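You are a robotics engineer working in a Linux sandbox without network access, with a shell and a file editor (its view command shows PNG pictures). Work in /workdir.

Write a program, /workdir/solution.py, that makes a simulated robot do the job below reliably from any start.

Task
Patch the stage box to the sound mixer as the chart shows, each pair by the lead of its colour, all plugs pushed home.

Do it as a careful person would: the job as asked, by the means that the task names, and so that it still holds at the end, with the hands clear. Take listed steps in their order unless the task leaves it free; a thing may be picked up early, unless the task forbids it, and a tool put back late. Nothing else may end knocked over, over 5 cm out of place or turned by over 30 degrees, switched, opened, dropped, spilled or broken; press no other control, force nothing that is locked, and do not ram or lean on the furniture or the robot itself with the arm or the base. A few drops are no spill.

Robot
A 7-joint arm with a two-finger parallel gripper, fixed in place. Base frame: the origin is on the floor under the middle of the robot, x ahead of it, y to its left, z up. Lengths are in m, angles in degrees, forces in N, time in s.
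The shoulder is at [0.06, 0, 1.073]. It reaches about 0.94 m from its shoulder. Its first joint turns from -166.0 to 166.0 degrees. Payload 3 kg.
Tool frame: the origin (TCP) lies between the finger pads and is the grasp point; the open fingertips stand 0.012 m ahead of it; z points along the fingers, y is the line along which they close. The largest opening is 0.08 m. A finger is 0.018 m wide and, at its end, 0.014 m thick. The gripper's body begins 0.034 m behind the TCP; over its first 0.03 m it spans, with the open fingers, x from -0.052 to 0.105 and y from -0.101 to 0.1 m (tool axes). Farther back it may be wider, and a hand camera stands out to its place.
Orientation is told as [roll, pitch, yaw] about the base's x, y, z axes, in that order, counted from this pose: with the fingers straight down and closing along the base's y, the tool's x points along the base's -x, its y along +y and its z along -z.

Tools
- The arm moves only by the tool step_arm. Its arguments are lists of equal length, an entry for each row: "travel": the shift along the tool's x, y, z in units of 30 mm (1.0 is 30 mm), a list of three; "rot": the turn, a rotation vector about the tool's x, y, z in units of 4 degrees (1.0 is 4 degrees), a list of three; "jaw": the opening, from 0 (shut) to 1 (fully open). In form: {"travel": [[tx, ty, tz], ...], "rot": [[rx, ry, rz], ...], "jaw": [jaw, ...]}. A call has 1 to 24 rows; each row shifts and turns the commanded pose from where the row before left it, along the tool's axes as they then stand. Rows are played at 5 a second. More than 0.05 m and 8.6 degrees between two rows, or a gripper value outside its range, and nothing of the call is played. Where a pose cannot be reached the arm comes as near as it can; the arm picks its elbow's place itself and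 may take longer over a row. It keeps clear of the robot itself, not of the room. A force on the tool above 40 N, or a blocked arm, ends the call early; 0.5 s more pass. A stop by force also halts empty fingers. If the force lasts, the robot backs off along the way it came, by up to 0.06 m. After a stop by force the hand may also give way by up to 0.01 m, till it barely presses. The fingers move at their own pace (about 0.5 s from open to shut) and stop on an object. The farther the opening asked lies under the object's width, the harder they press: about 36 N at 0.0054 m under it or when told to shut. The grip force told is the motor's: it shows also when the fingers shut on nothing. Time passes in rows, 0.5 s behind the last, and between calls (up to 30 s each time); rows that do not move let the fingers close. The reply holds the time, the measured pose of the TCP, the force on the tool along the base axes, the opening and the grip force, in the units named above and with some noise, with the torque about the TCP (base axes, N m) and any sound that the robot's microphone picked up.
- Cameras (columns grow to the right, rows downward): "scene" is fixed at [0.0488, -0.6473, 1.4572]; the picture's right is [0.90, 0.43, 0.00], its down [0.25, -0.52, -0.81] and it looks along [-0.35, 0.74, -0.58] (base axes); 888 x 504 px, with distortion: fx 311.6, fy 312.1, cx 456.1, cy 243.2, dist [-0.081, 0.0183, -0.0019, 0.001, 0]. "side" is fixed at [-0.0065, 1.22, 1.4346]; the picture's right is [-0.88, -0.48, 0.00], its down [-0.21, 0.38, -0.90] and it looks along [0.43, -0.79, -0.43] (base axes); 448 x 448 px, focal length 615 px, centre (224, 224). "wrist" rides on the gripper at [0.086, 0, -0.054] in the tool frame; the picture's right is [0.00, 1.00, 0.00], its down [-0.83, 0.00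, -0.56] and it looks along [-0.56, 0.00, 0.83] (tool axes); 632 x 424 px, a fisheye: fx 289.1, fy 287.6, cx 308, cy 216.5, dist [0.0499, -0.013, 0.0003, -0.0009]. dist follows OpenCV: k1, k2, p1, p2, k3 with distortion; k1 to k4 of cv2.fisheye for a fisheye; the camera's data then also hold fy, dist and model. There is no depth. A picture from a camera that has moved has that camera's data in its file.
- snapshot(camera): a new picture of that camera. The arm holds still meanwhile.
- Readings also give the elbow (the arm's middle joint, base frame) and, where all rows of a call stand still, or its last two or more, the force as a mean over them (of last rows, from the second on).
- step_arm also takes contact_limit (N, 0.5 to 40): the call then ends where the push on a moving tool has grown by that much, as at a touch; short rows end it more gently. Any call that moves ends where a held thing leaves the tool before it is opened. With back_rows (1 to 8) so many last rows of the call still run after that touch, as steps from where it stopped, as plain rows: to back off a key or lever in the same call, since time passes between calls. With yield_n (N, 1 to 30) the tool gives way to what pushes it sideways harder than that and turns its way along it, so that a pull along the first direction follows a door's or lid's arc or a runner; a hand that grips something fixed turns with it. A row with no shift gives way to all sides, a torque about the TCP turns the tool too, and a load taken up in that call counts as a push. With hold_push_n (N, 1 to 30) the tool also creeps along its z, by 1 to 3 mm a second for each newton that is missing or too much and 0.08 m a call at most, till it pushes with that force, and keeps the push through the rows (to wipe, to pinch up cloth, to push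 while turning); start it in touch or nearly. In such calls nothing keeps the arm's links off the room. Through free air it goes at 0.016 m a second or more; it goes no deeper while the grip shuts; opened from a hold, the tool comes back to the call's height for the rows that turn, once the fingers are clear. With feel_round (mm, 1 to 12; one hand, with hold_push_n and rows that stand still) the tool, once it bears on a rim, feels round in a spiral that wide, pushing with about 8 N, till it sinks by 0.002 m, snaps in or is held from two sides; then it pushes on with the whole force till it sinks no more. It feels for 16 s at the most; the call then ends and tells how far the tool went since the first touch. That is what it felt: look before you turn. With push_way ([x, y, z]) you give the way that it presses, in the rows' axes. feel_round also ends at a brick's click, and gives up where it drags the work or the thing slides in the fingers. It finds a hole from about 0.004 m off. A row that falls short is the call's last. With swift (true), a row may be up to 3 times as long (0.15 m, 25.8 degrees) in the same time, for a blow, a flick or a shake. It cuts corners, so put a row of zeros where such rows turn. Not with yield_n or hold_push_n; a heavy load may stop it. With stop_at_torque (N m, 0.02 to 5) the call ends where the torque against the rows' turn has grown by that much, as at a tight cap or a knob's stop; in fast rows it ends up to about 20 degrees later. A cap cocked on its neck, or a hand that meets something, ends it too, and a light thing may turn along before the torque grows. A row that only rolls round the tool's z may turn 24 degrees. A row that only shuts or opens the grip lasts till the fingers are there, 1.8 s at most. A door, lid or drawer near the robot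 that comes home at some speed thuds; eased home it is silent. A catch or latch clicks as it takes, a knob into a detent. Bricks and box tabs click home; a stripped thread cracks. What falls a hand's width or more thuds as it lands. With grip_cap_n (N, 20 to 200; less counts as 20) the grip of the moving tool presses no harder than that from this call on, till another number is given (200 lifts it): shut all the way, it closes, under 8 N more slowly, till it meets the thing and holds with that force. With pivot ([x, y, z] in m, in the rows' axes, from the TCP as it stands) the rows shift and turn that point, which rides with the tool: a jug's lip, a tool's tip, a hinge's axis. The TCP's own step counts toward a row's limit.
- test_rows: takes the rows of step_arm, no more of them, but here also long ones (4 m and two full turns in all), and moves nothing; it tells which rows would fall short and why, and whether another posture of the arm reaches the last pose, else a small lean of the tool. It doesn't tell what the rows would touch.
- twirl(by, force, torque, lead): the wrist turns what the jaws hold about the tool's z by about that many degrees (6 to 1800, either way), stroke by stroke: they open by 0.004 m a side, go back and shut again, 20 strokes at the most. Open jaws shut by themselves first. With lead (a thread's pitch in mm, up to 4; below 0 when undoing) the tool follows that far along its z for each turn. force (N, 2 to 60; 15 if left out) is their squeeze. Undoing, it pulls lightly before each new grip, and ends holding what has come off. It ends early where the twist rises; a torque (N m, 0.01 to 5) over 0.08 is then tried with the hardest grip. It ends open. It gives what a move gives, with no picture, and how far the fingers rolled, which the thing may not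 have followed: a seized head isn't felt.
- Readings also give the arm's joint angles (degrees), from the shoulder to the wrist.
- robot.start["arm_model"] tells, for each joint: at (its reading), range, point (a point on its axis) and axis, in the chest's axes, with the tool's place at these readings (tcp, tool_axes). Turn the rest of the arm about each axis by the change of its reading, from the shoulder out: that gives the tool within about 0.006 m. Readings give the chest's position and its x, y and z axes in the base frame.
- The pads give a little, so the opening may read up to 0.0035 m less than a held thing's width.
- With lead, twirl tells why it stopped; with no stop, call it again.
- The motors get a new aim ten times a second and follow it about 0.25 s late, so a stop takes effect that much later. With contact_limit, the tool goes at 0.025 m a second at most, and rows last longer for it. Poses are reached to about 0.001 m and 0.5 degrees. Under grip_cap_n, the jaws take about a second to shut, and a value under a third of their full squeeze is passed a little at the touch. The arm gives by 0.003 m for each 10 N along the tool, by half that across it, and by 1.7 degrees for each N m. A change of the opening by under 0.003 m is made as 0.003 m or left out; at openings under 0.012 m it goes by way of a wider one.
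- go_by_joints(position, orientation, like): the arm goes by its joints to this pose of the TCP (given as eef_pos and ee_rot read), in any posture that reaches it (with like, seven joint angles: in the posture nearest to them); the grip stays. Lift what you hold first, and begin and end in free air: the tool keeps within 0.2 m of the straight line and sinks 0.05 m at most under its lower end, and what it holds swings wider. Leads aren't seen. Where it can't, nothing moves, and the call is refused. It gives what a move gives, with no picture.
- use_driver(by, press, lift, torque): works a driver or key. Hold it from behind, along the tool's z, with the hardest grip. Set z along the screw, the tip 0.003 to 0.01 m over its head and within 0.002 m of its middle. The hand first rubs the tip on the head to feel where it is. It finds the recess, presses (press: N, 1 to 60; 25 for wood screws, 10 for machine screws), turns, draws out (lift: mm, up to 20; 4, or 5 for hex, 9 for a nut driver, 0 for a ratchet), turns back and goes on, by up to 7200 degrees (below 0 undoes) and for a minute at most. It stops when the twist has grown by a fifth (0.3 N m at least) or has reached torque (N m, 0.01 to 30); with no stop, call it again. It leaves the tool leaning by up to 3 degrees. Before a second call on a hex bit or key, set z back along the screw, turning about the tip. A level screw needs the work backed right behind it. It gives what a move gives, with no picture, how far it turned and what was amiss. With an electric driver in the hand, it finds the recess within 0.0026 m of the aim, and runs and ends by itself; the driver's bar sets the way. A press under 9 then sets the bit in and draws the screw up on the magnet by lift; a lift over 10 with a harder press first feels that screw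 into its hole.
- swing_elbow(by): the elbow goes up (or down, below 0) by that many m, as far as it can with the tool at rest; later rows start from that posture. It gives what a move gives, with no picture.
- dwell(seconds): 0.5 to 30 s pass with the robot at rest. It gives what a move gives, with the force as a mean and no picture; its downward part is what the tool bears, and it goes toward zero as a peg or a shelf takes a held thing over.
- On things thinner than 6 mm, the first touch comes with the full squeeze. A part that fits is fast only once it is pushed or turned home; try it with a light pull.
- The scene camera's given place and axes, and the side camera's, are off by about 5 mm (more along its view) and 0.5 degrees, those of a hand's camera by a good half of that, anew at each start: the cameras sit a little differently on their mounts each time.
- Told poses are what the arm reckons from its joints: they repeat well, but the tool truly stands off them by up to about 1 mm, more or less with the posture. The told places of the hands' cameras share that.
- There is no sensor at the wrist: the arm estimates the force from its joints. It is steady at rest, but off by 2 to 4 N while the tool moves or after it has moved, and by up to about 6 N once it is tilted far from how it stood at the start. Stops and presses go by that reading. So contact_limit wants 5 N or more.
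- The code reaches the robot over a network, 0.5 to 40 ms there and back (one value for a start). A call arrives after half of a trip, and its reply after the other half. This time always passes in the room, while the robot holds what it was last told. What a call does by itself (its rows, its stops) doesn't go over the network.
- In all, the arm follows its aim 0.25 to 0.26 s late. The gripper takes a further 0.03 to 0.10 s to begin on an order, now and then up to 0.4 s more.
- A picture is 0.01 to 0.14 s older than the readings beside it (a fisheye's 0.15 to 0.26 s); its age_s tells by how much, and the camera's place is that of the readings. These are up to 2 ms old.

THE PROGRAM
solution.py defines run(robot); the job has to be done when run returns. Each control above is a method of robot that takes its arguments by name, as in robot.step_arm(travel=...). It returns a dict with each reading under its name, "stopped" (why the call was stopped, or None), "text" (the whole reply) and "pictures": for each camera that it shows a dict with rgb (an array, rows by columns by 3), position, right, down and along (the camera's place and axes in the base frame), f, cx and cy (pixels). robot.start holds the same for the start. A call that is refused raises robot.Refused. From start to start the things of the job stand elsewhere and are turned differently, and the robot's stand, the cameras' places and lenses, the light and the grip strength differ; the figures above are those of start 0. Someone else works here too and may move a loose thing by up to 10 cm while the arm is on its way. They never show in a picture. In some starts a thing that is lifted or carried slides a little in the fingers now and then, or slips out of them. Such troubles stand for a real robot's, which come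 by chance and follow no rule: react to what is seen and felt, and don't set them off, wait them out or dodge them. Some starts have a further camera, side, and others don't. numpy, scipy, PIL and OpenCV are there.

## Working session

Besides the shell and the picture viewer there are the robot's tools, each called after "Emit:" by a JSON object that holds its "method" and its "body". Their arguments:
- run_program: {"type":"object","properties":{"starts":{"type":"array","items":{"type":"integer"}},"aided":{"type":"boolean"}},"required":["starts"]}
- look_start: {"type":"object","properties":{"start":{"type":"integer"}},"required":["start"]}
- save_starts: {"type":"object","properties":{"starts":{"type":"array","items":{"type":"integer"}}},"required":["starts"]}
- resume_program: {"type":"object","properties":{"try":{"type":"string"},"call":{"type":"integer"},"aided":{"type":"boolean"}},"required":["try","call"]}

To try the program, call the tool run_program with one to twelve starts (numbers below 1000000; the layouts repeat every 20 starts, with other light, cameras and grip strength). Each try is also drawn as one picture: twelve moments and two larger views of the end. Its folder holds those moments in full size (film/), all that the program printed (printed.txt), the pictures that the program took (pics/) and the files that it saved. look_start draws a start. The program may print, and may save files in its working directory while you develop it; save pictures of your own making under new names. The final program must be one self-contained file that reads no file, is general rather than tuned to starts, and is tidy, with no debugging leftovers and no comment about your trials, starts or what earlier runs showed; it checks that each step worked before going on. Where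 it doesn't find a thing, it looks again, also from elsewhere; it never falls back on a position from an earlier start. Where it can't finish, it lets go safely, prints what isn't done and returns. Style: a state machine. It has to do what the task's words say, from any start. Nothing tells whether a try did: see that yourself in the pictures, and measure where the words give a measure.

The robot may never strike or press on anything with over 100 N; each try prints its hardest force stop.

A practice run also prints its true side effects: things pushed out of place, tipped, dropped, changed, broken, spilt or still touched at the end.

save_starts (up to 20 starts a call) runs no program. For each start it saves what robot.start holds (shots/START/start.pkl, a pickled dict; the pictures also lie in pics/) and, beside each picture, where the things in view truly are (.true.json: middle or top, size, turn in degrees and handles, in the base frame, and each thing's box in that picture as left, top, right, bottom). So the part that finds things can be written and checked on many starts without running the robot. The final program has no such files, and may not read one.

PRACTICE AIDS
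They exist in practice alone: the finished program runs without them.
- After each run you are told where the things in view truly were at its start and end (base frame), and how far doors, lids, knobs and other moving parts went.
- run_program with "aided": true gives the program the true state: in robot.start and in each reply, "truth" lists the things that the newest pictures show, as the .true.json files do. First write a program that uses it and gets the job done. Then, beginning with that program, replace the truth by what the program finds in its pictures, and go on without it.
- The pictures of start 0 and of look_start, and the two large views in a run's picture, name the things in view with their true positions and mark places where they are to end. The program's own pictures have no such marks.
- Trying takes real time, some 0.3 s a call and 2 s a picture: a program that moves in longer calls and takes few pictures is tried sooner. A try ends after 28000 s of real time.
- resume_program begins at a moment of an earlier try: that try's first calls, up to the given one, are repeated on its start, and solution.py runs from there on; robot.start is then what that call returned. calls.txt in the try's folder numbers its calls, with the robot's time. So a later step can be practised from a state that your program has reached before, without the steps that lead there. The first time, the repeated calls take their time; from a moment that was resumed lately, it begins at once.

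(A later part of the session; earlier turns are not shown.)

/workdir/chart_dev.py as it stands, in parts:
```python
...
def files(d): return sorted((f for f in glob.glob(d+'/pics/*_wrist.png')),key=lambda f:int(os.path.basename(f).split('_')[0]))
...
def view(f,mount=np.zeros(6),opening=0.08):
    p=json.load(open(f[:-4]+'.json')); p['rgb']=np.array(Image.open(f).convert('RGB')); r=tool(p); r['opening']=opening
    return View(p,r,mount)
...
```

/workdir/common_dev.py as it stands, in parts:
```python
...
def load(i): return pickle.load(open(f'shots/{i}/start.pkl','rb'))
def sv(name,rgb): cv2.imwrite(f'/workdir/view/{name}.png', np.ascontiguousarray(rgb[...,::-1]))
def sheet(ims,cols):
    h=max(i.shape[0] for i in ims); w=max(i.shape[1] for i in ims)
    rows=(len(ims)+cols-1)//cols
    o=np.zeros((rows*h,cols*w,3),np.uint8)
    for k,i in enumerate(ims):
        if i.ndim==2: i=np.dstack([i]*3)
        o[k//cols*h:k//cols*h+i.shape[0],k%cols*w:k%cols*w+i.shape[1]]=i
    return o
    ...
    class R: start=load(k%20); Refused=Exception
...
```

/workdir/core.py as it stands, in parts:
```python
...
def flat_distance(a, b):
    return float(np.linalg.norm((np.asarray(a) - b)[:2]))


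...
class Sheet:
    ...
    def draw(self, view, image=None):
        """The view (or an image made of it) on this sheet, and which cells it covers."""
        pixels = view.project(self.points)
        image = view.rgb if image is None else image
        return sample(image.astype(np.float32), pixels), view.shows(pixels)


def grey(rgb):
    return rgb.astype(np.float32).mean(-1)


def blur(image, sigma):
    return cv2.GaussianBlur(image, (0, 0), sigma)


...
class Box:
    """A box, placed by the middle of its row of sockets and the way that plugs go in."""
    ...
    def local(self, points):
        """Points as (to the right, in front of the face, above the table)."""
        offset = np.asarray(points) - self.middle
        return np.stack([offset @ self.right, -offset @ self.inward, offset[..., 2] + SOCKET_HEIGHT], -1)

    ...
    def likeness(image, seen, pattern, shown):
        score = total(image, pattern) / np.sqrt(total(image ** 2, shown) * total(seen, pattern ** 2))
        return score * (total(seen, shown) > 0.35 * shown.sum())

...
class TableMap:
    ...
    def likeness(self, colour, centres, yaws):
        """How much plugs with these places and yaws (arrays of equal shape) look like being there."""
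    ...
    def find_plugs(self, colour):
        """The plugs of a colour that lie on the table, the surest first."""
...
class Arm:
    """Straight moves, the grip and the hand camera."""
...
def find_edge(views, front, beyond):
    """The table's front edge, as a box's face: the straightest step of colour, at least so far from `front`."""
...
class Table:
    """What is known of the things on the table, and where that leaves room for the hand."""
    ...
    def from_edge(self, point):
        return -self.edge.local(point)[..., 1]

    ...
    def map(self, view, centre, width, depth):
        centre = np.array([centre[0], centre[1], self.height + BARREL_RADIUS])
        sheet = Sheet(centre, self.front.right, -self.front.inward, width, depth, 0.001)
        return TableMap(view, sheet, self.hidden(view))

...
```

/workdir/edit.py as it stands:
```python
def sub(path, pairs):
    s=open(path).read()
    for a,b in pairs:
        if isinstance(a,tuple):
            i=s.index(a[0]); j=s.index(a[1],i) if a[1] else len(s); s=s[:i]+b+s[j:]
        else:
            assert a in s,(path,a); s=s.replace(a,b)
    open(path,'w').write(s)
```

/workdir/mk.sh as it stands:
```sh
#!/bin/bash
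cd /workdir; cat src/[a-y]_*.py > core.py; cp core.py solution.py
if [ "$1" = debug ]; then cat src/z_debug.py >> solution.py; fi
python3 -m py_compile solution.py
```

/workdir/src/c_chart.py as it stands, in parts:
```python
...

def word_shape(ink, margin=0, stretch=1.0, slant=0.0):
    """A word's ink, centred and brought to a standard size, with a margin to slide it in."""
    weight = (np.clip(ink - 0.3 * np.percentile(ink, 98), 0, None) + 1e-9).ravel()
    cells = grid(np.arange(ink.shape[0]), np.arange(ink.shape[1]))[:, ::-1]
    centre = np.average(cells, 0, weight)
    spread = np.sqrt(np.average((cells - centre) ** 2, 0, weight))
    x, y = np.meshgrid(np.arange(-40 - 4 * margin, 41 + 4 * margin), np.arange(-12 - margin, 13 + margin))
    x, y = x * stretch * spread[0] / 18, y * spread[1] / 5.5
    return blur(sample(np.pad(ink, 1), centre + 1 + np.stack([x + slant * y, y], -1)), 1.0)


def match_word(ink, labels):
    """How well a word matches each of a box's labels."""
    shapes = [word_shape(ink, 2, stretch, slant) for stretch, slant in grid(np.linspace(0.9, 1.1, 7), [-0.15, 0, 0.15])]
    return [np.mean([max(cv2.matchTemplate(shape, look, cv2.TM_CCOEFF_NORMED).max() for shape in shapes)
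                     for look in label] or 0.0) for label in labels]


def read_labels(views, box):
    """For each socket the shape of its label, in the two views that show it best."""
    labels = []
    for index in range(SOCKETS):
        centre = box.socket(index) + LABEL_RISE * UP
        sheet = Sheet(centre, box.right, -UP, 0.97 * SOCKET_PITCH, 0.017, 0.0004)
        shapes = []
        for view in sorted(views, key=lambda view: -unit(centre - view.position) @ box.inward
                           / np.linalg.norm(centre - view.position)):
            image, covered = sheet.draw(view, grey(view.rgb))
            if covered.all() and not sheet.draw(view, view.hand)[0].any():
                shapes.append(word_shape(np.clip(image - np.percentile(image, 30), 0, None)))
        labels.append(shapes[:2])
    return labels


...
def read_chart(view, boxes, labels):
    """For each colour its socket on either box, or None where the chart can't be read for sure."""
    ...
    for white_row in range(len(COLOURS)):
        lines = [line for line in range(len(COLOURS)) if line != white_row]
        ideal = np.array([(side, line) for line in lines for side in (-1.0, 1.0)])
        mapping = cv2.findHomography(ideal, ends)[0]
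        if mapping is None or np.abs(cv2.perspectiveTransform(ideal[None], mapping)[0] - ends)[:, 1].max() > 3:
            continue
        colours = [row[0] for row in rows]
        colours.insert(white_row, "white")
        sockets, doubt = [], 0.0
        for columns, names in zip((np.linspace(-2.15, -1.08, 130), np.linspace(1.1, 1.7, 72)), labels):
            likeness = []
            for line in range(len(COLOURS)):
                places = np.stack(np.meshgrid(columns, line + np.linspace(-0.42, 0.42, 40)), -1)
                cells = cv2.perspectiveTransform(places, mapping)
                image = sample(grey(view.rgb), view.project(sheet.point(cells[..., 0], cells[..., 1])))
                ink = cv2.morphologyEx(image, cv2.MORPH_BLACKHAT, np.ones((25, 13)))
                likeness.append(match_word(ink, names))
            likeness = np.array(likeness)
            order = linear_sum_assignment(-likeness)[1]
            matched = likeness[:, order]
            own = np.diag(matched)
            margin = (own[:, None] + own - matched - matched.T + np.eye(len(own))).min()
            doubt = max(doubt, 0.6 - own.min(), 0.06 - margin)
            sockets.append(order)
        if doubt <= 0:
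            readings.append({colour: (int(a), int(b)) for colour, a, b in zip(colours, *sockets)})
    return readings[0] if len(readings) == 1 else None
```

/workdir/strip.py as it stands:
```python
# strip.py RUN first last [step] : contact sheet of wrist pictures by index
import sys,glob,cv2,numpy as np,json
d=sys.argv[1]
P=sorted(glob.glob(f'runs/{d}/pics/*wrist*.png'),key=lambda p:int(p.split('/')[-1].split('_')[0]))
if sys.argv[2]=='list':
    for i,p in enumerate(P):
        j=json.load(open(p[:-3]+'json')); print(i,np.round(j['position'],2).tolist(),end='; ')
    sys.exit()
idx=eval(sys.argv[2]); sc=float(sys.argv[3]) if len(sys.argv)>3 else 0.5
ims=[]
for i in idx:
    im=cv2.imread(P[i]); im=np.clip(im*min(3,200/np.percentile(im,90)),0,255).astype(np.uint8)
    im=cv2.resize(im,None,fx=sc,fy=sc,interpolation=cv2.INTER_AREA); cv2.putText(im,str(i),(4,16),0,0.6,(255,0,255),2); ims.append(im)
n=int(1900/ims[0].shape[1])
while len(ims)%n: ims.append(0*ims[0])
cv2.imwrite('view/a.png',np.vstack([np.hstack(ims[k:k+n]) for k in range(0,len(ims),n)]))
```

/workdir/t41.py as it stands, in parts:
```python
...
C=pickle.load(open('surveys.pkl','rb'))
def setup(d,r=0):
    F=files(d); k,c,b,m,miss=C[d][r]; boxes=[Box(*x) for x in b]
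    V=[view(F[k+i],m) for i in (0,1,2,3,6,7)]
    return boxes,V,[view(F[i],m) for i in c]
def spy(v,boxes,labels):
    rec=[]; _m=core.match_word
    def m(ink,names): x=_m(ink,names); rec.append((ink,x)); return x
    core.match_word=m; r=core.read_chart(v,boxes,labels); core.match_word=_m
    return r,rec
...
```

View /workdir/view/a.png

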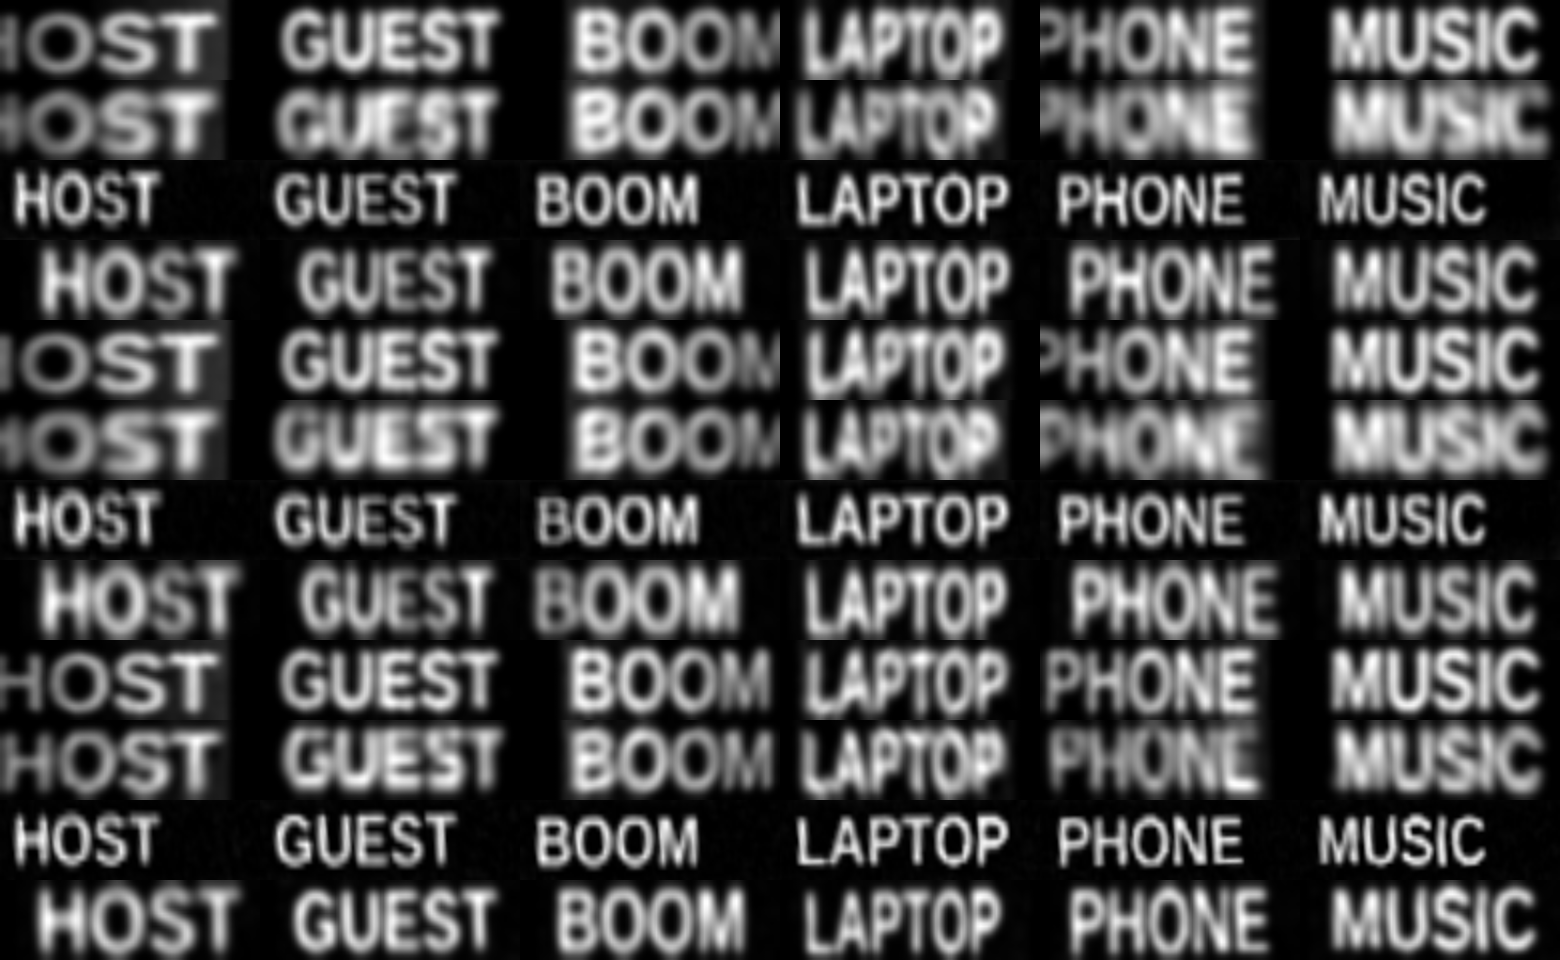

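```bash
cd /workdir && cat > t42.py <<'EOF'
from t41 import *
from multiprocessing import Pool
GOOD=[[0,1,2,3,4,5],[1,0,3,4,2,5]]
def one(a):
    d,r=a
    boxes,V,W=setup(d,r); labels=[read_labels(V,b) for b in boxes]; out=[]
    for w in W:
        res,rec=spy(w,boxes,labels); row=[d[5:],res is not None and [[res[c][b] for c in ('red','yellow','green','blue','white','orange')] for b in (0,1)]==GOOD,res is None,len(rec)]
        for b in (0,1):
            m=np.array([x[1] for x in rec[6*b:6*b+6]])[:,GOOD[b]]; own=np.diag(m)
            row+=[own.min(),(own[:,None]+own-m-m.T+np.eye(6)).min(),(m-np.eye(6)).max()]
        out.append(row)
    return out
if __name__=='__main__':
    cv2.setNumThreads(1)
    with Pool(2) as P: R=sum(P.map(one,[(d,r) for d,v in C.items() for r in range(len(v))]),[])
    A=np.array([r[4:] for r in R]); print(len(R),'right',sum(r[1] for r in R),'none',sum(r[2] for r in R),'multi',sum(r[3]!=12 for r in R))
    for q in (0,5,50,95,100): print(q,np.percentile(A,q,0))
    for i in np.argsort(A[:,0])[:5]: print(R[i][0],A[i])
    for i in np.argsort(A[:,4])[:3]: print(R[i][0],A[i])
EOF
export OMP_NUM_THREADS=1; echo before; python3 t42.py
cat > e48.py <<'EOF'
from edit import sub
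sub('src/c_chart.py',[
('''def word_shape(''','''def ink_of(tones):
    """A light word on a darker ground, with its letters made equally strong in light and in shadow."""
    ink = cv2.morphologyEx(tones, cv2.MORPH_TOPHAT, np.ones((25, 13)))
    strength = blur(cv2.dilate(blur(ink, 1.0).max(0, keepdims=True), np.ones((1, 15))), 3.0)
    return ink / np.maximum(strength, 0.5 * strength.max() + 1e-6)


def word_shape('''),
('''            image, covered = sheet.draw(view, grey(view.rgb))
''','''            image, covered = sheet.draw(view, np.log(grey(view.rgb) + 10))
'''),
("word_shape(np.clip(image - np.percentile(image, 30), 0, None))","word_shape(ink_of(image))"),
('''                ink = cv2.morphologyEx(image, cv2.MORPH_BLACKHAT, np.ones((25, 13)))
                likeness.append(match_word(ink, names))
''','''                likeness.append(match_word(ink_of(-np.log(image + 10)), names))
'''),
])
EOF
PYTHONPATH=. python3 e48.py && ./mk.sh && echo after && python3 t42.py && python3 t41.py | head -7
```

```text
before
93 right 77 none 15 multi 0
0 [ 0.5  -0.29  0.65  0.94  0.12  0.88]
5 [ 0.55 -0.19  0.72  0.95  0.15  0.88]
50 [0.89 0.39 0.75 0.97 0.17 0.9 ]
95 [0.94 0.47 0.77 0.98 0.19 0.91]
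100 [0.95 0.51 0.78 0.98 0.21 0.92]
044_start1104 [ 0.5  -0.29  0.75  0.97  0.15  0.91]
044_start1104 [ 0.52 -0.07  0.77  0.96  0.14  0.9 ]
044_start1104 [ 0.53 -0.22  0.76  0.96  0.15  0.89]
044_start1104 [ 0.53 -0.25  0.75  0.96  0.14  0.9 ]
044_start1104 [ 0.54 -0.18  0.74  0.97  0.18  0.89]
044_start1105 [0.84 0.28 0.76 0.96 0.12 0.9 ]
036_start1005 [0.89 0.33 0.77 0.97 0.13 0.91]
044_start1104 [ 0.53 -0.25  0.75  0.96  0.14  0.9 ]
after
93 right 91 none 2 multi 0
0 [0.83 0.31 0.69 0.5  0.03 0.78]
5 [0.89 0.33 0.73 0.72 0.11 0.86]
50 [0.91 0.38 0.76 0.94 0.16 0.88]
95 [0.93 0.43 0.79 0.96 0.19 0.91]
100 [0.94 0.45 0.79 0.97 0.2  0.91]
037_start1018 [0.83 0.41 0.69 0.95 0.17 0.88]
038_start1018 [0.86 0.39 0.7  0.93 0.17 0.88]
032_start218 [0.88 0.35 0.75 0.93 0.16 0.89]
036_start1000 [0.89 0.32 0.76 0.88 0.16 0.91]
044_start1104 [0.89 0.37 0.76 0.97 0.2  0.89]
033_start212 [0.91 0.35 0.76 0.62 0.03 0.81]
035_start212 [0.9  0.34 0.78 0.5  0.06 0.78]
044_start1105 [0.91 0.33 0.79 0.75 0.08 0.91]
runs/044_start1104 {'red': (0, 1), 'yellow': (1, 0), 'green': (2, 3), 'blue': (3, 4), 'white': (4, 2), 'orange': (5, 5)} 12
[[0.96 0.67 0.69 0.58 0.64 0.7 ]
 [0.66 0.93 0.75 0.68 0.61 0.72]
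 [0.67 0.78 0.96 0.65 0.64 0.7 ]
 [0.54 0.67 0.62 0.93 0.6  0.57]
 [0.61 0.64 0.58 0.59 0.92 0.68]
 [0.67 0.73 0.7  0.57 0.67 0.92]]
```

View /workdir/view/a.png

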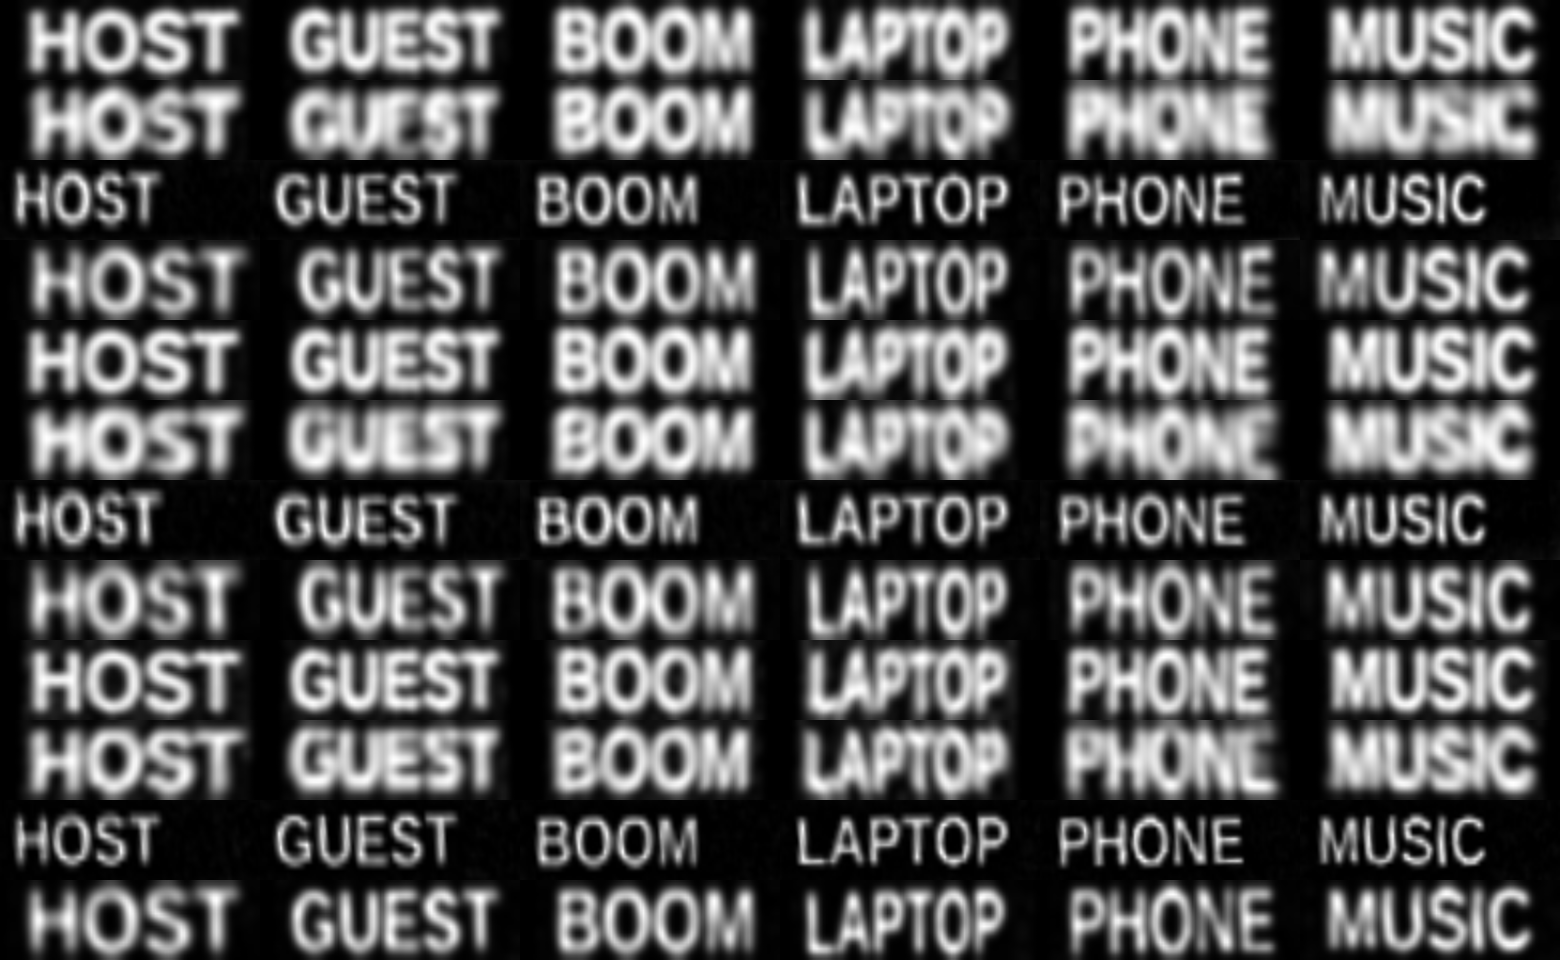

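```bash
cd /workdir && export OMP_NUM_THREADS=1; cat > e49.py <<'EOF'
from edit import sub
sub('src/c_chart.py',[
('''    ink = cv2.morphologyEx(tones, cv2.MORPH_TOPHAT, np.ones((25, 13)))
    strength = blur(cv2.dilate(blur(ink, 1.0).max(0, keepdims=True), np.ones((1, 15))), 3.0)
''','''    ink = cv2.morphologyEx(blur(tones, 0.7), cv2.MORPH_TOPHAT, np.ones((25, 13)))
    ink = np.clip(ink - 0.2 * ink.max(), 0, None)
    strength = blur(cv2.dilate(ink.max(0, keepdims=True), np.ones((1, 15))), 3.0)
'''),
("ink - 0.3 * np.percentile(ink, 98)","ink - 0.25"),
])
EOF
PYTHONPATH=. python3 e49.py && ./mk.sh && python3 t42.py
```

```text
93 right 93 none 0 multi 0
0 [0.74 0.38 0.65 0.85 0.15 0.83]
5 [0.84 0.41 0.67 0.88 0.18 0.84]
50 [0.88 0.46 0.69 0.92 0.21 0.86]
95 [0.9  0.51 0.71 0.94 0.25 0.89]
100 [0.92 0.53 0.72 0.95 0.27 0.9 ]
037_start1018 [0.74 0.43 0.65 0.9  0.21 0.86]
042_start1075 [0.82 0.4  0.71 0.88 0.23 0.88]
036_start1000 [0.82 0.38 0.69 0.92 0.24 0.9 ]
036_start1008 [0.84 0.43 0.69 0.9  0.25 0.89]
037_start1017 [0.84 0.38 0.7  0.88 0.19 0.87]
044_start1104 [0.88 0.42 0.71 0.89 0.15 0.86]
033_start217 [0.89 0.52 0.68 0.94 0.16 0.88]
033_start211 [0.88 0.48 0.69 0.9  0.17 0.87]
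```

```bash
cd /workdir && export OMP_NUM_THREADS=1; cat > e50.py <<'EOF'
from edit import sub
sub('src/c_chart.py',[
('''def read_labels(''','''def pair_off(likeness):
    """For each word the label that it is most like, or None unless that pairs them all off beyond doubt."""
    order = np.argmax(likeness, 1)
    matched = np.array(likeness)[:, order]
    own = np.diag(matched)
    margins = own[:, None] + own - matched - matched.T + np.eye(len(own))
    return order.tolist() if own.min() > 0.6 and margins.min() > 0.1 else None


def read_labels('''),
("        sockets, doubt = [], 0.0\n","        sockets = []\n"),
(("            likeness = np.array(likeness)\n","    return readings[0]"),'''            sockets.append(pair_off(likeness))
        if None not in sockets:
            readings.append(dict(zip(colours, zip(*sockets))))
'''),
])
EOF
PYTHONPATH=. python3 e50.py && ./mk.sh && python3 t42.py | head -3; cat > t43.py <<'EOF'
from t41 import *
from multiprocessing import Pool
from collections import Counter
GOOD=dict(red=(0,1),yellow=(1,0),green=(2,3),blue=(3,4),white=(4,2),orange=(5,5))
def spoil(v,mode,rng):
    x=v.rgb.astype(np.float32)
    if mode=='blur': x=blur(x,1.3)
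    if mode=='noise': x=x+rng.normal(0,9,x.shape)
    if mode=='bright': x=x*1.7
    if mode=='shadow': x=x*(0.65+0.35*np.tanh(60*blur(rng.normal(0,1,x.shape[:2]).astype(np.float32),18)*3))[...,None]
    v.rgb=np.clip(x,0,255).astype(np.uint8)
def one(d):
    rng=np.random.default_rng(1); out=[]
    for mode in ('blur','noise','bright','shadow'):
        boxes,V,W=setup(d,0)
        for v in V+W[:1]: spoil(v,mode,rng)
        r=read_chart(W[0],boxes,[read_labels(V,b) for b in boxes]); out.append((mode,'none' if r is None else 'right' if r==GOOD else 'WRONG'))
    return out
if __name__=='__main__':
    cv2.setNumThreads(1)
    with Pool(2) as P: print(sorted(Counter(sum(P.map(one,[d for d,v in C.items() if v]),[])).items()))
EOF
time python3 t43.py
```

```text
93 right 93 none 0 multi 0
0 [0.74 0.38 0.65 0.85 0.15 0.83]
5 [0.84 0.41 0.67 0.88 0.18 0.84]
[(('blur', 'none'), 36), (('blur', 'right'), 42), (('bright', 'none'), 76), (('bright', 'right'), 2), (('noise', 'none'), 8), (('noise', 'right'), 70), (('shadow', 'none'), 75), (('shadow', 'right'), 3)]
real	4m48.974s
user	9m8.639s
sys	0m8.219s
```

```bash
cd /workdir && python3 strip.py 044_start1109 list | tr ';' '\n' | awk 'NR<=110' | tr '\n' ';' | cut -c1-3000; ls runs/044_start1109/pics/*wrist.png | wc -l; python3 strip.py 044_start1109 "range(14,50)" 0.5
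```

```text
0 [0.3, 0.13, 1.15]; 1 [0.44, 0.16, 1.13]; 2 [0.29, 0.42, 1.13]; 3 [0.22, 0.5, 0.93]; 4 [0.48, 0.3, 0.9]; 5 [0.55, 0.3, 0.89]; 6 [0.44, 0.43, 0.89]; 7 [0.44, 0.39, 1.02]; 8 [0.51, 0.31, 1.01]; 9 [0.35, 0.51, 0.89]; 10 [0.23, 0.62, 0.89]; 11 [0.24, 0.58, 1.01]; 12 [0.31, 0.51, 1.02]; 13 [0.42, 0.5, 0.95]; 14 [0.51, 0.3, 1.01]; 15 [0.23, 0.59, 1.01]; 16 [0.12, 0.49, 0.87]; 17 [0.23, 0.59, 1.02]; 18 [0.51, 0.3, 1.02]; 19 [0.39, 0.35, 0.85]; 20 [0.4, 0.35, 0.89]; 21 [0.41, 0.43, 0.84]; 22 [0.45, 0.46, 0.89]; 23 [0.52, 0.31, 1.02]; 24 [0.23, 0.59, 1.01]; 25 [0.42, 0.2, 0.87]; 26 [0.51, 0.3, 1.02]; 27 [0.23, 0.59, 1.02]; 28 [0.31, 0.48, 0.85]; 29 [0.31, 0.48, 0.89]; 30 [0.35, 0.48, 0.84]; 31 [0.38, 0.52, 0.89]; 32 [0.23, 0.59, 1.02]; 33 [0.51, 0.3, 1.01]; 34 [0.21, 0.54, 0.87]; 35 [0.51, 0.3, 1.01]; 36 [0.23, 0.59, 1.01]; 37 [-0.06, 0.55, 0.87]; 38 [-0.06, 0.55, 0.91]; 39 [-0.09, 0.52, 0.9]; 40 [0.23, 0.59, 1.01]; 41 [0.51, 0.3, 1.02]; 42 [-0.06, 0.55, 0.87]; 43 [-0.06, 0.54, 0.91]; 44 [-0.08, 0.52, 0.9]; 45 [0.23, 0.59, 1.02]; 46 [0.51, 0.3, 1.01]; 47 [-0.06, 0.55, 0.87]; 48 [-0.06, 0.55, 0.91]; 49 [-0.09, 0.52, 0.9]; 50 [0.23, 0.59, 1.01]; 51 [0.51, 0.3, 1.02]; 52 [-0.06, 0.55, 0.87]; 53 [-0.06, 0.55, 0.91]; 54 [-0.09, 0.52, 0.9]; 55 [0.23, 0.59, 1.01]; 56 [0.51, 0.3, 1.02]; 57 [0.48, 0.38, 0.85]; 58 [0.47, 0.37, 0.89]; 59 [0.44, 0.4, 0.84]; 60 [0.47, 0.43, 0.89]; 61 [0.51, 0.3, 1.01]; 62 [0.23, 0.59, 1.01]; 63 [0.29, 0.55, 0.85]; 64 [0.29, 0.55, 0.89]; 65 [0.29, 0.54, 0.84]; 66 [0.32, 0.58, 0.89]; 67 [0.23, 0.59, 1.01]; 68 [0.51, 0.3, 1.01]; 69 [0.44, 0.21, 0.87]; 70 [0.51, 0.3, 1.01]; 71 [0.23, 0.59, 1.02]; 72 [0.42, 0.22, 0.87]; 73 [0.23, 0.59, 1.02]; 74 [0.51, 0.3, 1.02]; 75 [0.53, 0.33, 0.87]; 76 [0.51, 0.31, 1.02]; 77 [0.23, 0.59, 1.02]; 78 [0.08, 0.57, 0.87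]; 79 [0.23, 0.59, 1.01]; 80 [0.51, 0.3, 1.01]; 81 [0.09, 0.57, 0.87]; 82 [0.23, 0.59, 1.01]; 83 [0.51, 0.3, 1.02]; 84 [0.09, 0.57, 0.87]; 85 [0.23, 0.59, 1.01]; 86 [0.51, 0.31, 1.01]; 87 [0.09, 0.57, 0.87]; 88 [0.23, 0.59, 1.01]; 89 [0.51, 0.3, 1.02]; 90 [0.27, 0.7, 0.85]; 91 [0.28, 0.7, 0.89]; 92 [0.26, 0.56, 0.84]; 93 [0.29, 0.6, 0.89]; 94 [0.23, 0.59, 1.02]; 95 [0.51, 0.3, 1.01]; 96 [0.44, 0.39, 0.87]; 97 [0.51, 0.3, 1.01]; 98 [0.23, 0.59, 1.01]; 99 [0.44, 0.39, 0.87]; 100 [0.51, 0.31, 1.02]; 101 [0.23, 0.59, 1.01]; 102 [0.55, 0.28, 0.87]; 103 [0.51, 0.3, 1.02]; 104 [0.23, 0.59, 1.01]; 105 [0.44, 0.39, 0.87]; 106 [0.51, 0.31, 1.01]; 107 [0.23, 0.59, 1.02]; 108 [0.44, 0.39, 0.87]; 109 [0.51, 0.3, 1.01];
348
```

View /workdir/view/a.png

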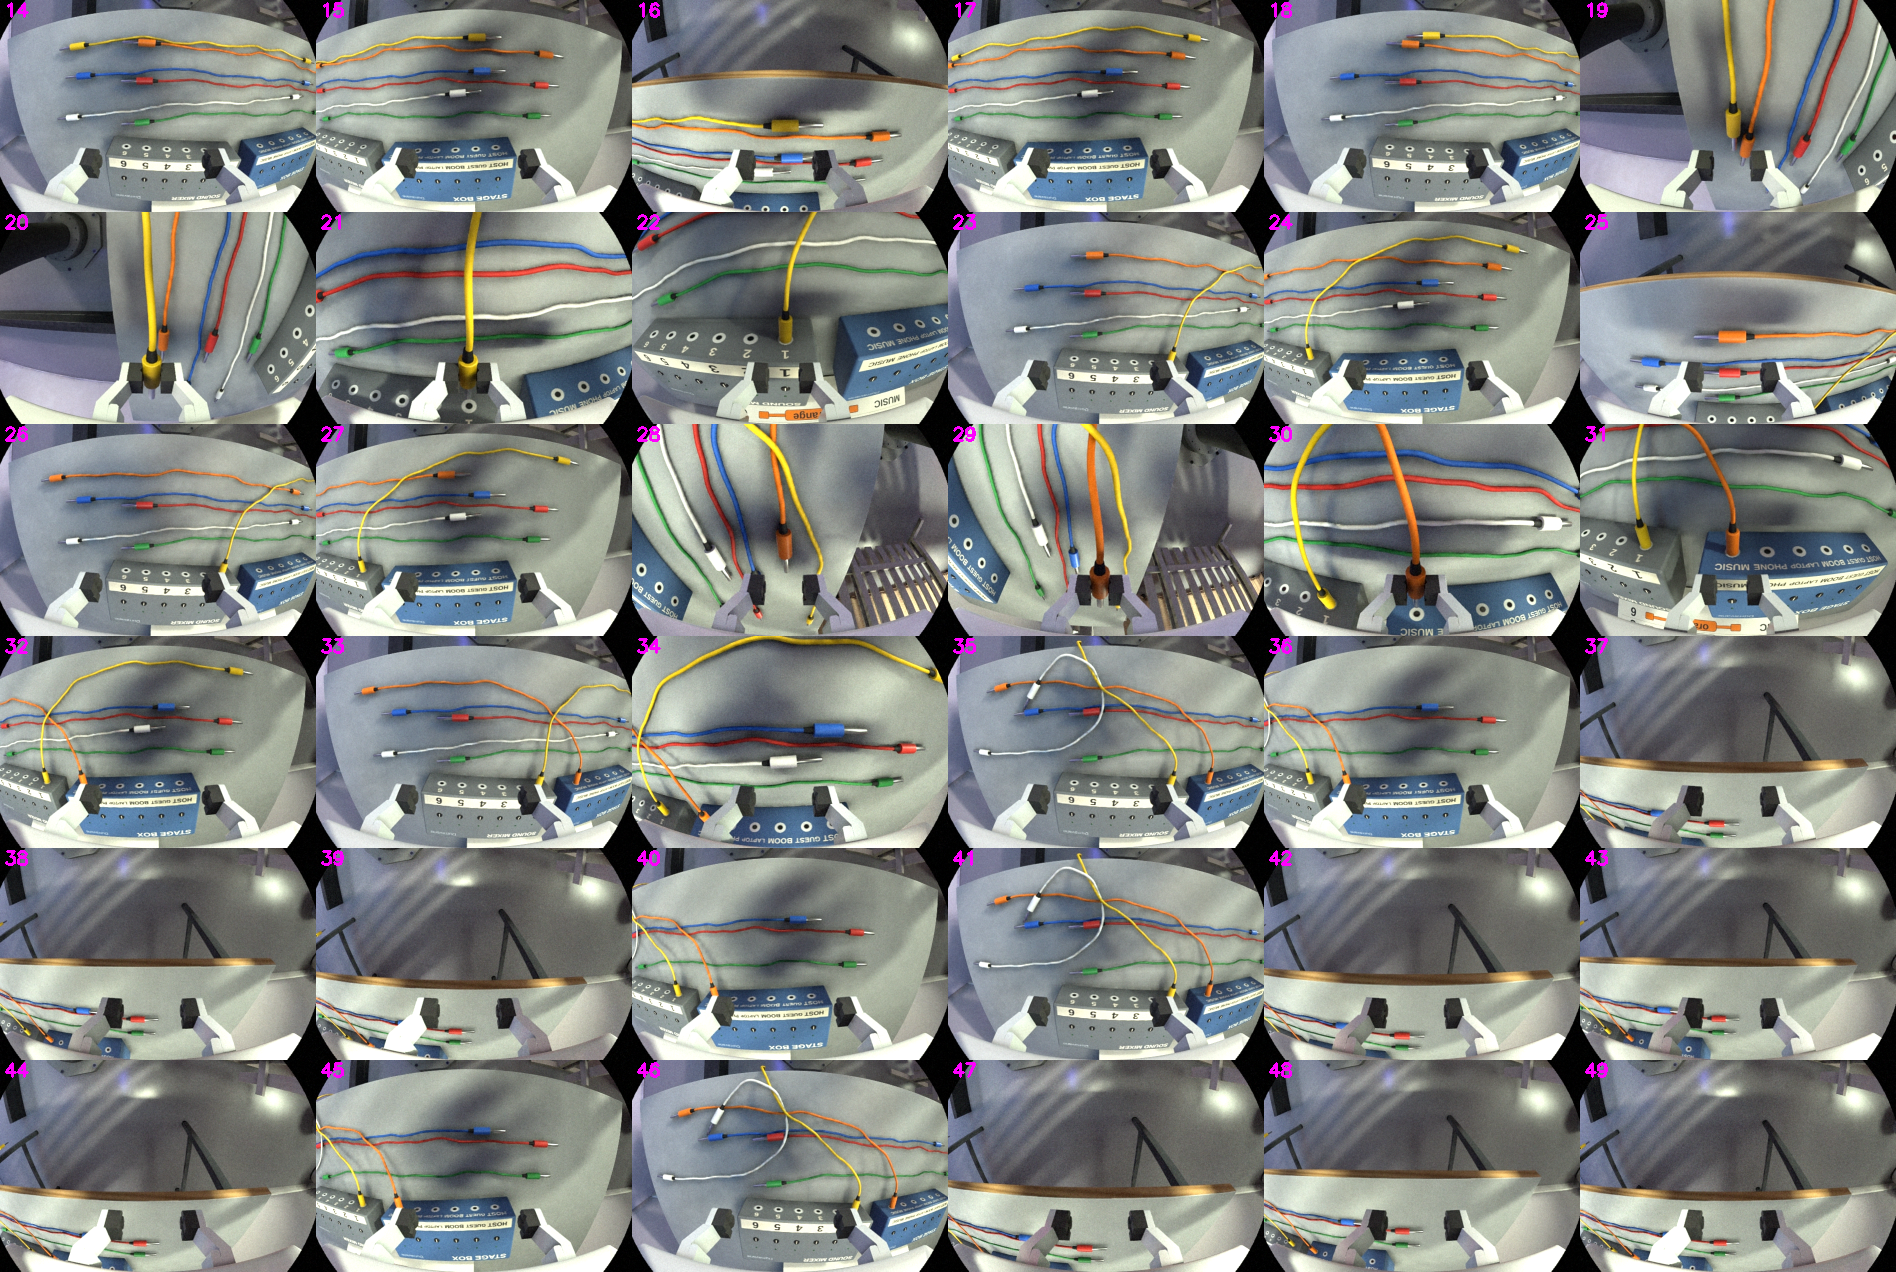

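```bash
cd /workdir
sed -n 1,125p src/d_plugs.py
```

```text
# --------------------------------------------------------------------------
# The plugs
# --------------------------------------------------------------------------

@dataclass(eq=False)
class Plug:
    """A plug, placed by the middle of its barrel and the way its pin points."""
    colour: str
    centre: np.ndarray
    axis: np.ndarray
    score: float = 0.0

    @property
    def yaw(self):
        return yaw_of(self.axis)

    @property
    def slope(self):
        return float(np.degrees(np.arcsin(self.axis[2])))

    def point(self, along):
        return self.centre + np.multiply.outer(along, self.axis)

    def spine(self):
        """Points along the plug and its radius at each."""
        along = np.linspace(BOOT_END, PIN_END, 15)
        return self.point(along), np.where(np.abs(along) <= BARREL_HALF, BARREL_RADIUS, PIN_RADIUS)

    def solid(self, start, end, radius):
        """Points round both ends of a stretch of the plug."""
        side = unit(np.cross(self.axis, UP))
        angles = np.linspace(0, 2 * np.pi, 12, endpoint=False)
        rim = radius * (np.outer(np.cos(angles), side) + np.outer(np.sin(angles), np.cross(side, self.axis)))
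        return np.concatenate([self.point(start) + rim, self.point(end) + rim])


class TableMap:
    """A view redrawn as seen from above, with what each cell seems to show."""

    def __init__(self, view, sheet, hidden):
        self.sheet, self.view = sheet, view
        rgb, covered = sheet.draw(view)
        self.seen = covered & (sheet.draw(view, hidden)[0] < 0.5)
        self.shares = {colour: sheet.draw(view, share)[0] * self.seen for colour, share in view.shares.items()}
        self.coloured = np.max(list(self.shares.values()), 0)
        light = rgb.max(-1)
        coarse = cv2.resize(np.clip(light, 0, 255).astype(np.uint8), None, fx=0.5, fy=0.5, interpolation=cv2.INTER_AREA)
        table = cv2.resize(cv2.medianBlur(coarse, 21), light.shape[::-1]).astype(np.float32)
        self.ratio = (light + 4) / (table + 4)
        plain = (1 - self.coloured) * self.seen
        self.shares["white"] = plain * np.clip((self.ratio - 0.82) / 0.36, 0, 1)
        self.black = self.seen * np.clip((0.8 - self.ratio) / 0.35, 0, 1)
        self.metal = cv2.dilate(plain * np.clip((np.abs(self.ratio - 1) - 0.06) / 0.25, 0, 1), disc(1))
        self.clutter = np.maximum(self.coloured, np.clip((np.abs(self.ratio - 1) - 0.08) / 0.08, 0, 1) * self.seen)
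        streaks = cv2.morphologyEx(blur(np.log(light + 10), 1.0), cv2.MORPH_TOPHAT, disc(4))
        self.cords = np.maximum(self.coloured, np.clip((streaks - 0.04) / 0.04, 0, 1) * self.seen)

    def read(self, image, points):
        """The values of one of this map's images at points of the table."""
        return sample(image, self.sheet.cells(points))

    def likeness(self, colour, centres, yaws):
        """How much plugs with these places and yaws (arrays of equal shape) look like being there."""
        forward = np.stack([np.cos(np.radians(yaws)), np.sin(np.radians(yaws)), 0 * yaws], -1)
        ahead = np.stack([forward @ self.sheet.right, forward @ self.sheet.down], -1) * 0.001 / self.sheet.cell
        aside = ahead[..., ::-1] * [-1, 1]
        cells = self.sheet.cells(centres)

        def values(image, along, across):
            spots = grid(along, across)
            return sample(image, cells[..., None, :] + spots[:, :1] * ahead[..., None, :]
                          + spots[:, 1:] * aside[..., None, :])

        share = self.shares[colour]
        barrel = np.linspace(-12, 12, 7)
        boot = values(self.black, [-19, -21, -23], [-1, 1]).mean(-1)
        pin = values(self.metal, np.linspace(20, 43, 7), [0]).mean(-1)
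        cord = values(share, [-29, -32, -35], [-1.5, 0, 1.5]).max(-1)
        if colour != "white":
            body = values(share, barrel * 1.08, [-4.5, 0, 4.5]).mean(-1)
            around = values(share, [-10, 0, 10], [-10.5, 10.5]).mean(-1) + values(share, [-20, 20], [-6, 6]).mean(-1)
            stray = values(share, [22, 26], [0]).mean(-1)
            return (body - 0.25 * around) * (0.35 + 0.3 * boot + 0.15 * pin + 0.2 * cord - 0.2 * stray)
        left, inner_left, middle, inner_right, right = (values(self.ratio, barrel, [t]) for t in (-10, -5, 0, 5, 10))
        flanks = np.minimum(*(np.clip(0.3 + (inner - outer) / 0.1, 0, 1).mean(-1)
                              for inner, outer in ((inner_left, left), (inner_right, right))))
        ridge = (middle - np.maximum(inner_left, inner_right)).mean(-1) / np.maximum(middle.mean(-1) - 0.9, 0.2)
        blemish = values(np.maximum(self.black, self.coloured), barrel * 1.08, [-3, 0, 3]).mean(-1)
        spread = np.minimum(*(values(self.black, [-21], [t])[..., 0] for t in (-9, 9)))
        endless = values(share, [22, 28, 34, 40, 52, 58], [0]).mean(-1)
        return (np.sqrt(flanks * boot) * (0.4 + 0.4 * pin + 0.2 * cord) - blemish - 0.5 * spread
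                - np.clip(ridge - 0.2, 0, 1) - 0.8 * np.clip(endless - 0.6, 0, 1))

    def find_plugs(self, colour):
        """The plugs of a colour that lie on the table, the surest first."""
        if colour == "white":
            boots = peaks(blur(self.black, 2.0) - blur(self.black, 7.0), 0.15, 5)[:60]
            spots = np.array([self.sheet.point(column, row) for column, row, _ in boots]).reshape(-1, 1, 3)
            yaws = np.tile(np.arange(0.0, 360, 5), (len(spots), 1))
            centres = spots - BOOT_MIDDLE * np.array([heading(yaw) for yaw in np.arange(0.0, 360, 5)])
        else:
            barrels = peaks(blur(self.shares[colour], 5.0), 0.45, 8)[:20]
            spots = np.array([self.sheet.point(column, row) for column, row, _ in barrels]).reshape(-1, 1, 3)
            yaws = np.tile(np.arange(0.0, 360, 10), (len(spots), 1))
            centres = np.repeat(spots, yaws.shape[1], 1)
        if len(spots) == 0:
            return []
        scores = self.likeness(colour, centres, yaws)
        plugs = []
        for k in np.argsort(-scores.max(1))[:6]:
            half_turns = np.abs(wrap(yaws[k] - yaws[k, scores[k].argmax()])) > 90
            for best in (scores[k].argmax(), (scores[k] - 9 * ~half_turns).argmax()):
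                plugs.append(self.settle(colour, centres[k, best], yaws[k, best]))
        return distinct(plugs)

    def settle(self, colour, centre, yaw):
        """The best fitting plug near a guess."""
        steps = grid(*[(-2, -1, 0, 1, 2)] * 3)
        for size in (2.0, 1.0, 0.5):
            centres = centre + 0.001 * size * steps * [1, 1, 0]
            yaws = yaw + 2 * size * steps[:, 2]
            scores = self.likeness(colour, centres, yaws) - 1e-4 * np.abs(steps).sum(1)
            centre, yaw = centres[scores.argmax()], yaws[scores.argmax()]
        return Plug(colour, centre, heading(yaw), float(scores.max()))
```

```bash
cd /workdir && cat > scan_dev.py <<'EOF'
from chart_dev import *
from common_dev import sv,load
C=pickle.load(open('surveys.pkl','rb'))
GOOD=dict(red=(0,1),yellow=(1,0),green=(2,3),blue=(3,4),white=(4,2),orange=(5,5))
def table_of(d):
    F=files(d); k,c,b,m,miss=C[d][-1]
    class R: start=load(int(d.split('start')[1])%20); Refused=Exception
    T=Table(Arm(R),[Box(*x) for x in b],None); T.sockets={(c,b):p[b] for c,p in GOOD.items() for b in (0,1)}
    first=c[-1]+1
    return F,m,T,first
def scan_map(T,v):
    a=np.sign(T.front.local(v.position)[0])*0.2
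    return T.map(v,T.front.middle+a*T.front.right-0.14*T.front.inward,0.56,0.42)
if __name__=='__main__':
    F,m,T,first=table_of('runs/044_start1109'); T.edge=find_edge([view(F[first+i],m) for i in (0,1)],T.front,0.18); print(T.front.local(T.edge.middle))
    ims=[]
    for i in (14,15,23,24,26,27,32,33,35,36):
        T.seated={('yellow',1),('orange',0)} if i>30 else {('yellow',1)} if i>22 else set()
        v=view(F[i],m); M=scan_map(T,v)
        print(i,[(round(p.score,2),round(p.score*(1-0.5*max(flat_distance(p.centre,v.position)-0.1,0)),2),np.round(T.front.local(p.centre)[:2]*1000).tolist(),round(T.from_edge(p.centre)*1000)) for p in M.find_plugs('white')])
        if i in(32,33): ims.append(np.clip(M.sheet.draw(v)[0],0,255).astype(np.uint8))
    sv('a',cv2.resize(np.hstack(ims),None,fx=1.6,fy=1.6))
EOF
python3 scan_dev.py
```

```text
[2.52777086e-18 2.68000000e-01 4.00000000e-02]
14 [(0.81, 0.77, [379.0, 54.0], 213), (0.5, 0.5, [189.0, 66.0], 201), (0.45, 0.45, [318.0, 166.0], 100), (0.44, 0.43, [336.0, 287.0], -20), (0.43, 0.43, [212.0, 271.0], -4), (0.41, 0.4, [294.0, 284.0], -18)]
15 [(0.96, 0.96, [-179.0, 107.0], 162), (0.75, 0.7, [-375.0, 297.0], -28), (0.66, 0.61, [31.0, 289.0], -21), (0.58, 0.52, [-425.0, 338.0], -68), (0.42, 0.42, [-212.0, 88.0], 181)]
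23 [(0.85, 0.8, [379.0, 54.0], 213), (0.54, 0.52, [340.0, 278.0], -11), (0.51, 0.51, [150.0, 276.0], -9), (0.48, 0.48, [187.0, 63.0], 205), (0.45, 0.45, [207.0, 269.0], -2), (0.34, 0.32, [375.0, 262.0], 4)]
24 [(0.97, 0.97, [-179.0, 107.0], 162), (0.79, 0.75, [-373.0, 297.0], -28), (0.6, 0.55, [-431.0, 301.0], -31), (0.56, 0.55, [-122.0, 277.0], -9), (0.54, 0.5, [-427.0, 339.0], -69), (0.47, 0.43, [29.0, 286.0], -18)]
26 [(0.86, 0.81, [379.0, 54.0], 212), (0.58, 0.58, [174.0, 276.0], -8), (0.53, 0.52, [187.0, 63.0], 204), (0.51, 0.51, [149.0, 277.0], -10), (0.47, 0.45, [340.0, 278.0], -11), (0.45, 0.45, [206.0, 268.0], -1)]
27 [(0.97, 0.97, [-180.0, 107.0], 162), (0.77, 0.72, [-373.0, 297.0], -27), (0.68, 0.63, [32.0, 287.0], -19), (0.55, 0.5, [53.0, 287.0], -19), (0.53, 0.49, [-426.0, 338.0], -68), (0.5, 0.46, [-429.0, 296.0], -26)]
32 [(0.99, 0.99, [-179.0, 110.0], 159), (0.9, 0.85, [-374.0, 298.0], -28), (0.6, 0.55, [-435.0, 301.0], -31), (0.58, 0.53, [28.0, 287.0], -19), (0.56, 0.51, [54.0, 285.0], -18), (0.55, 0.55, [-119.0, 276.0], -8)]
33 [(0.85, 0.8, [380.0, 54.0], 213), (0.57, 0.57, [188.0, 64.0], 203), (0.51, 0.51, [175.0, 276.0], -9), (0.48, 0.47, [148.0, 276.0], -9), (0.46, 0.44, [335.0, 286.0], -20), (0.44, 0.42, [372.0, 268.0], -1)]
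35 [(0.95, 0.93, [330.0, 183.0], 83), (0.57, 0.51, [498.0, 53.0], 213), (0.52, 0.5, [339.0, 276.0], -10), (0.5, 0.5, [316.0, 167.0], 100), (0.5, 0.49, [149.0, 276.0], -9), (0.34, 0.33, [323.0, 252.0], 14)]
36 [(0.71, 0.67, [-374.0, 298.0], -28), (0.68, 0.63, [30.0, 287.0], -19), (0.61, 0.56, [52.0, 285.0], -17), (0.57, 0.56, [-121.0, 276.0], -8), (0.55, 0.5, [-432.0, 299.0], -29), (0.52, 0.47, [-426.0, 336.0], -67)]
```

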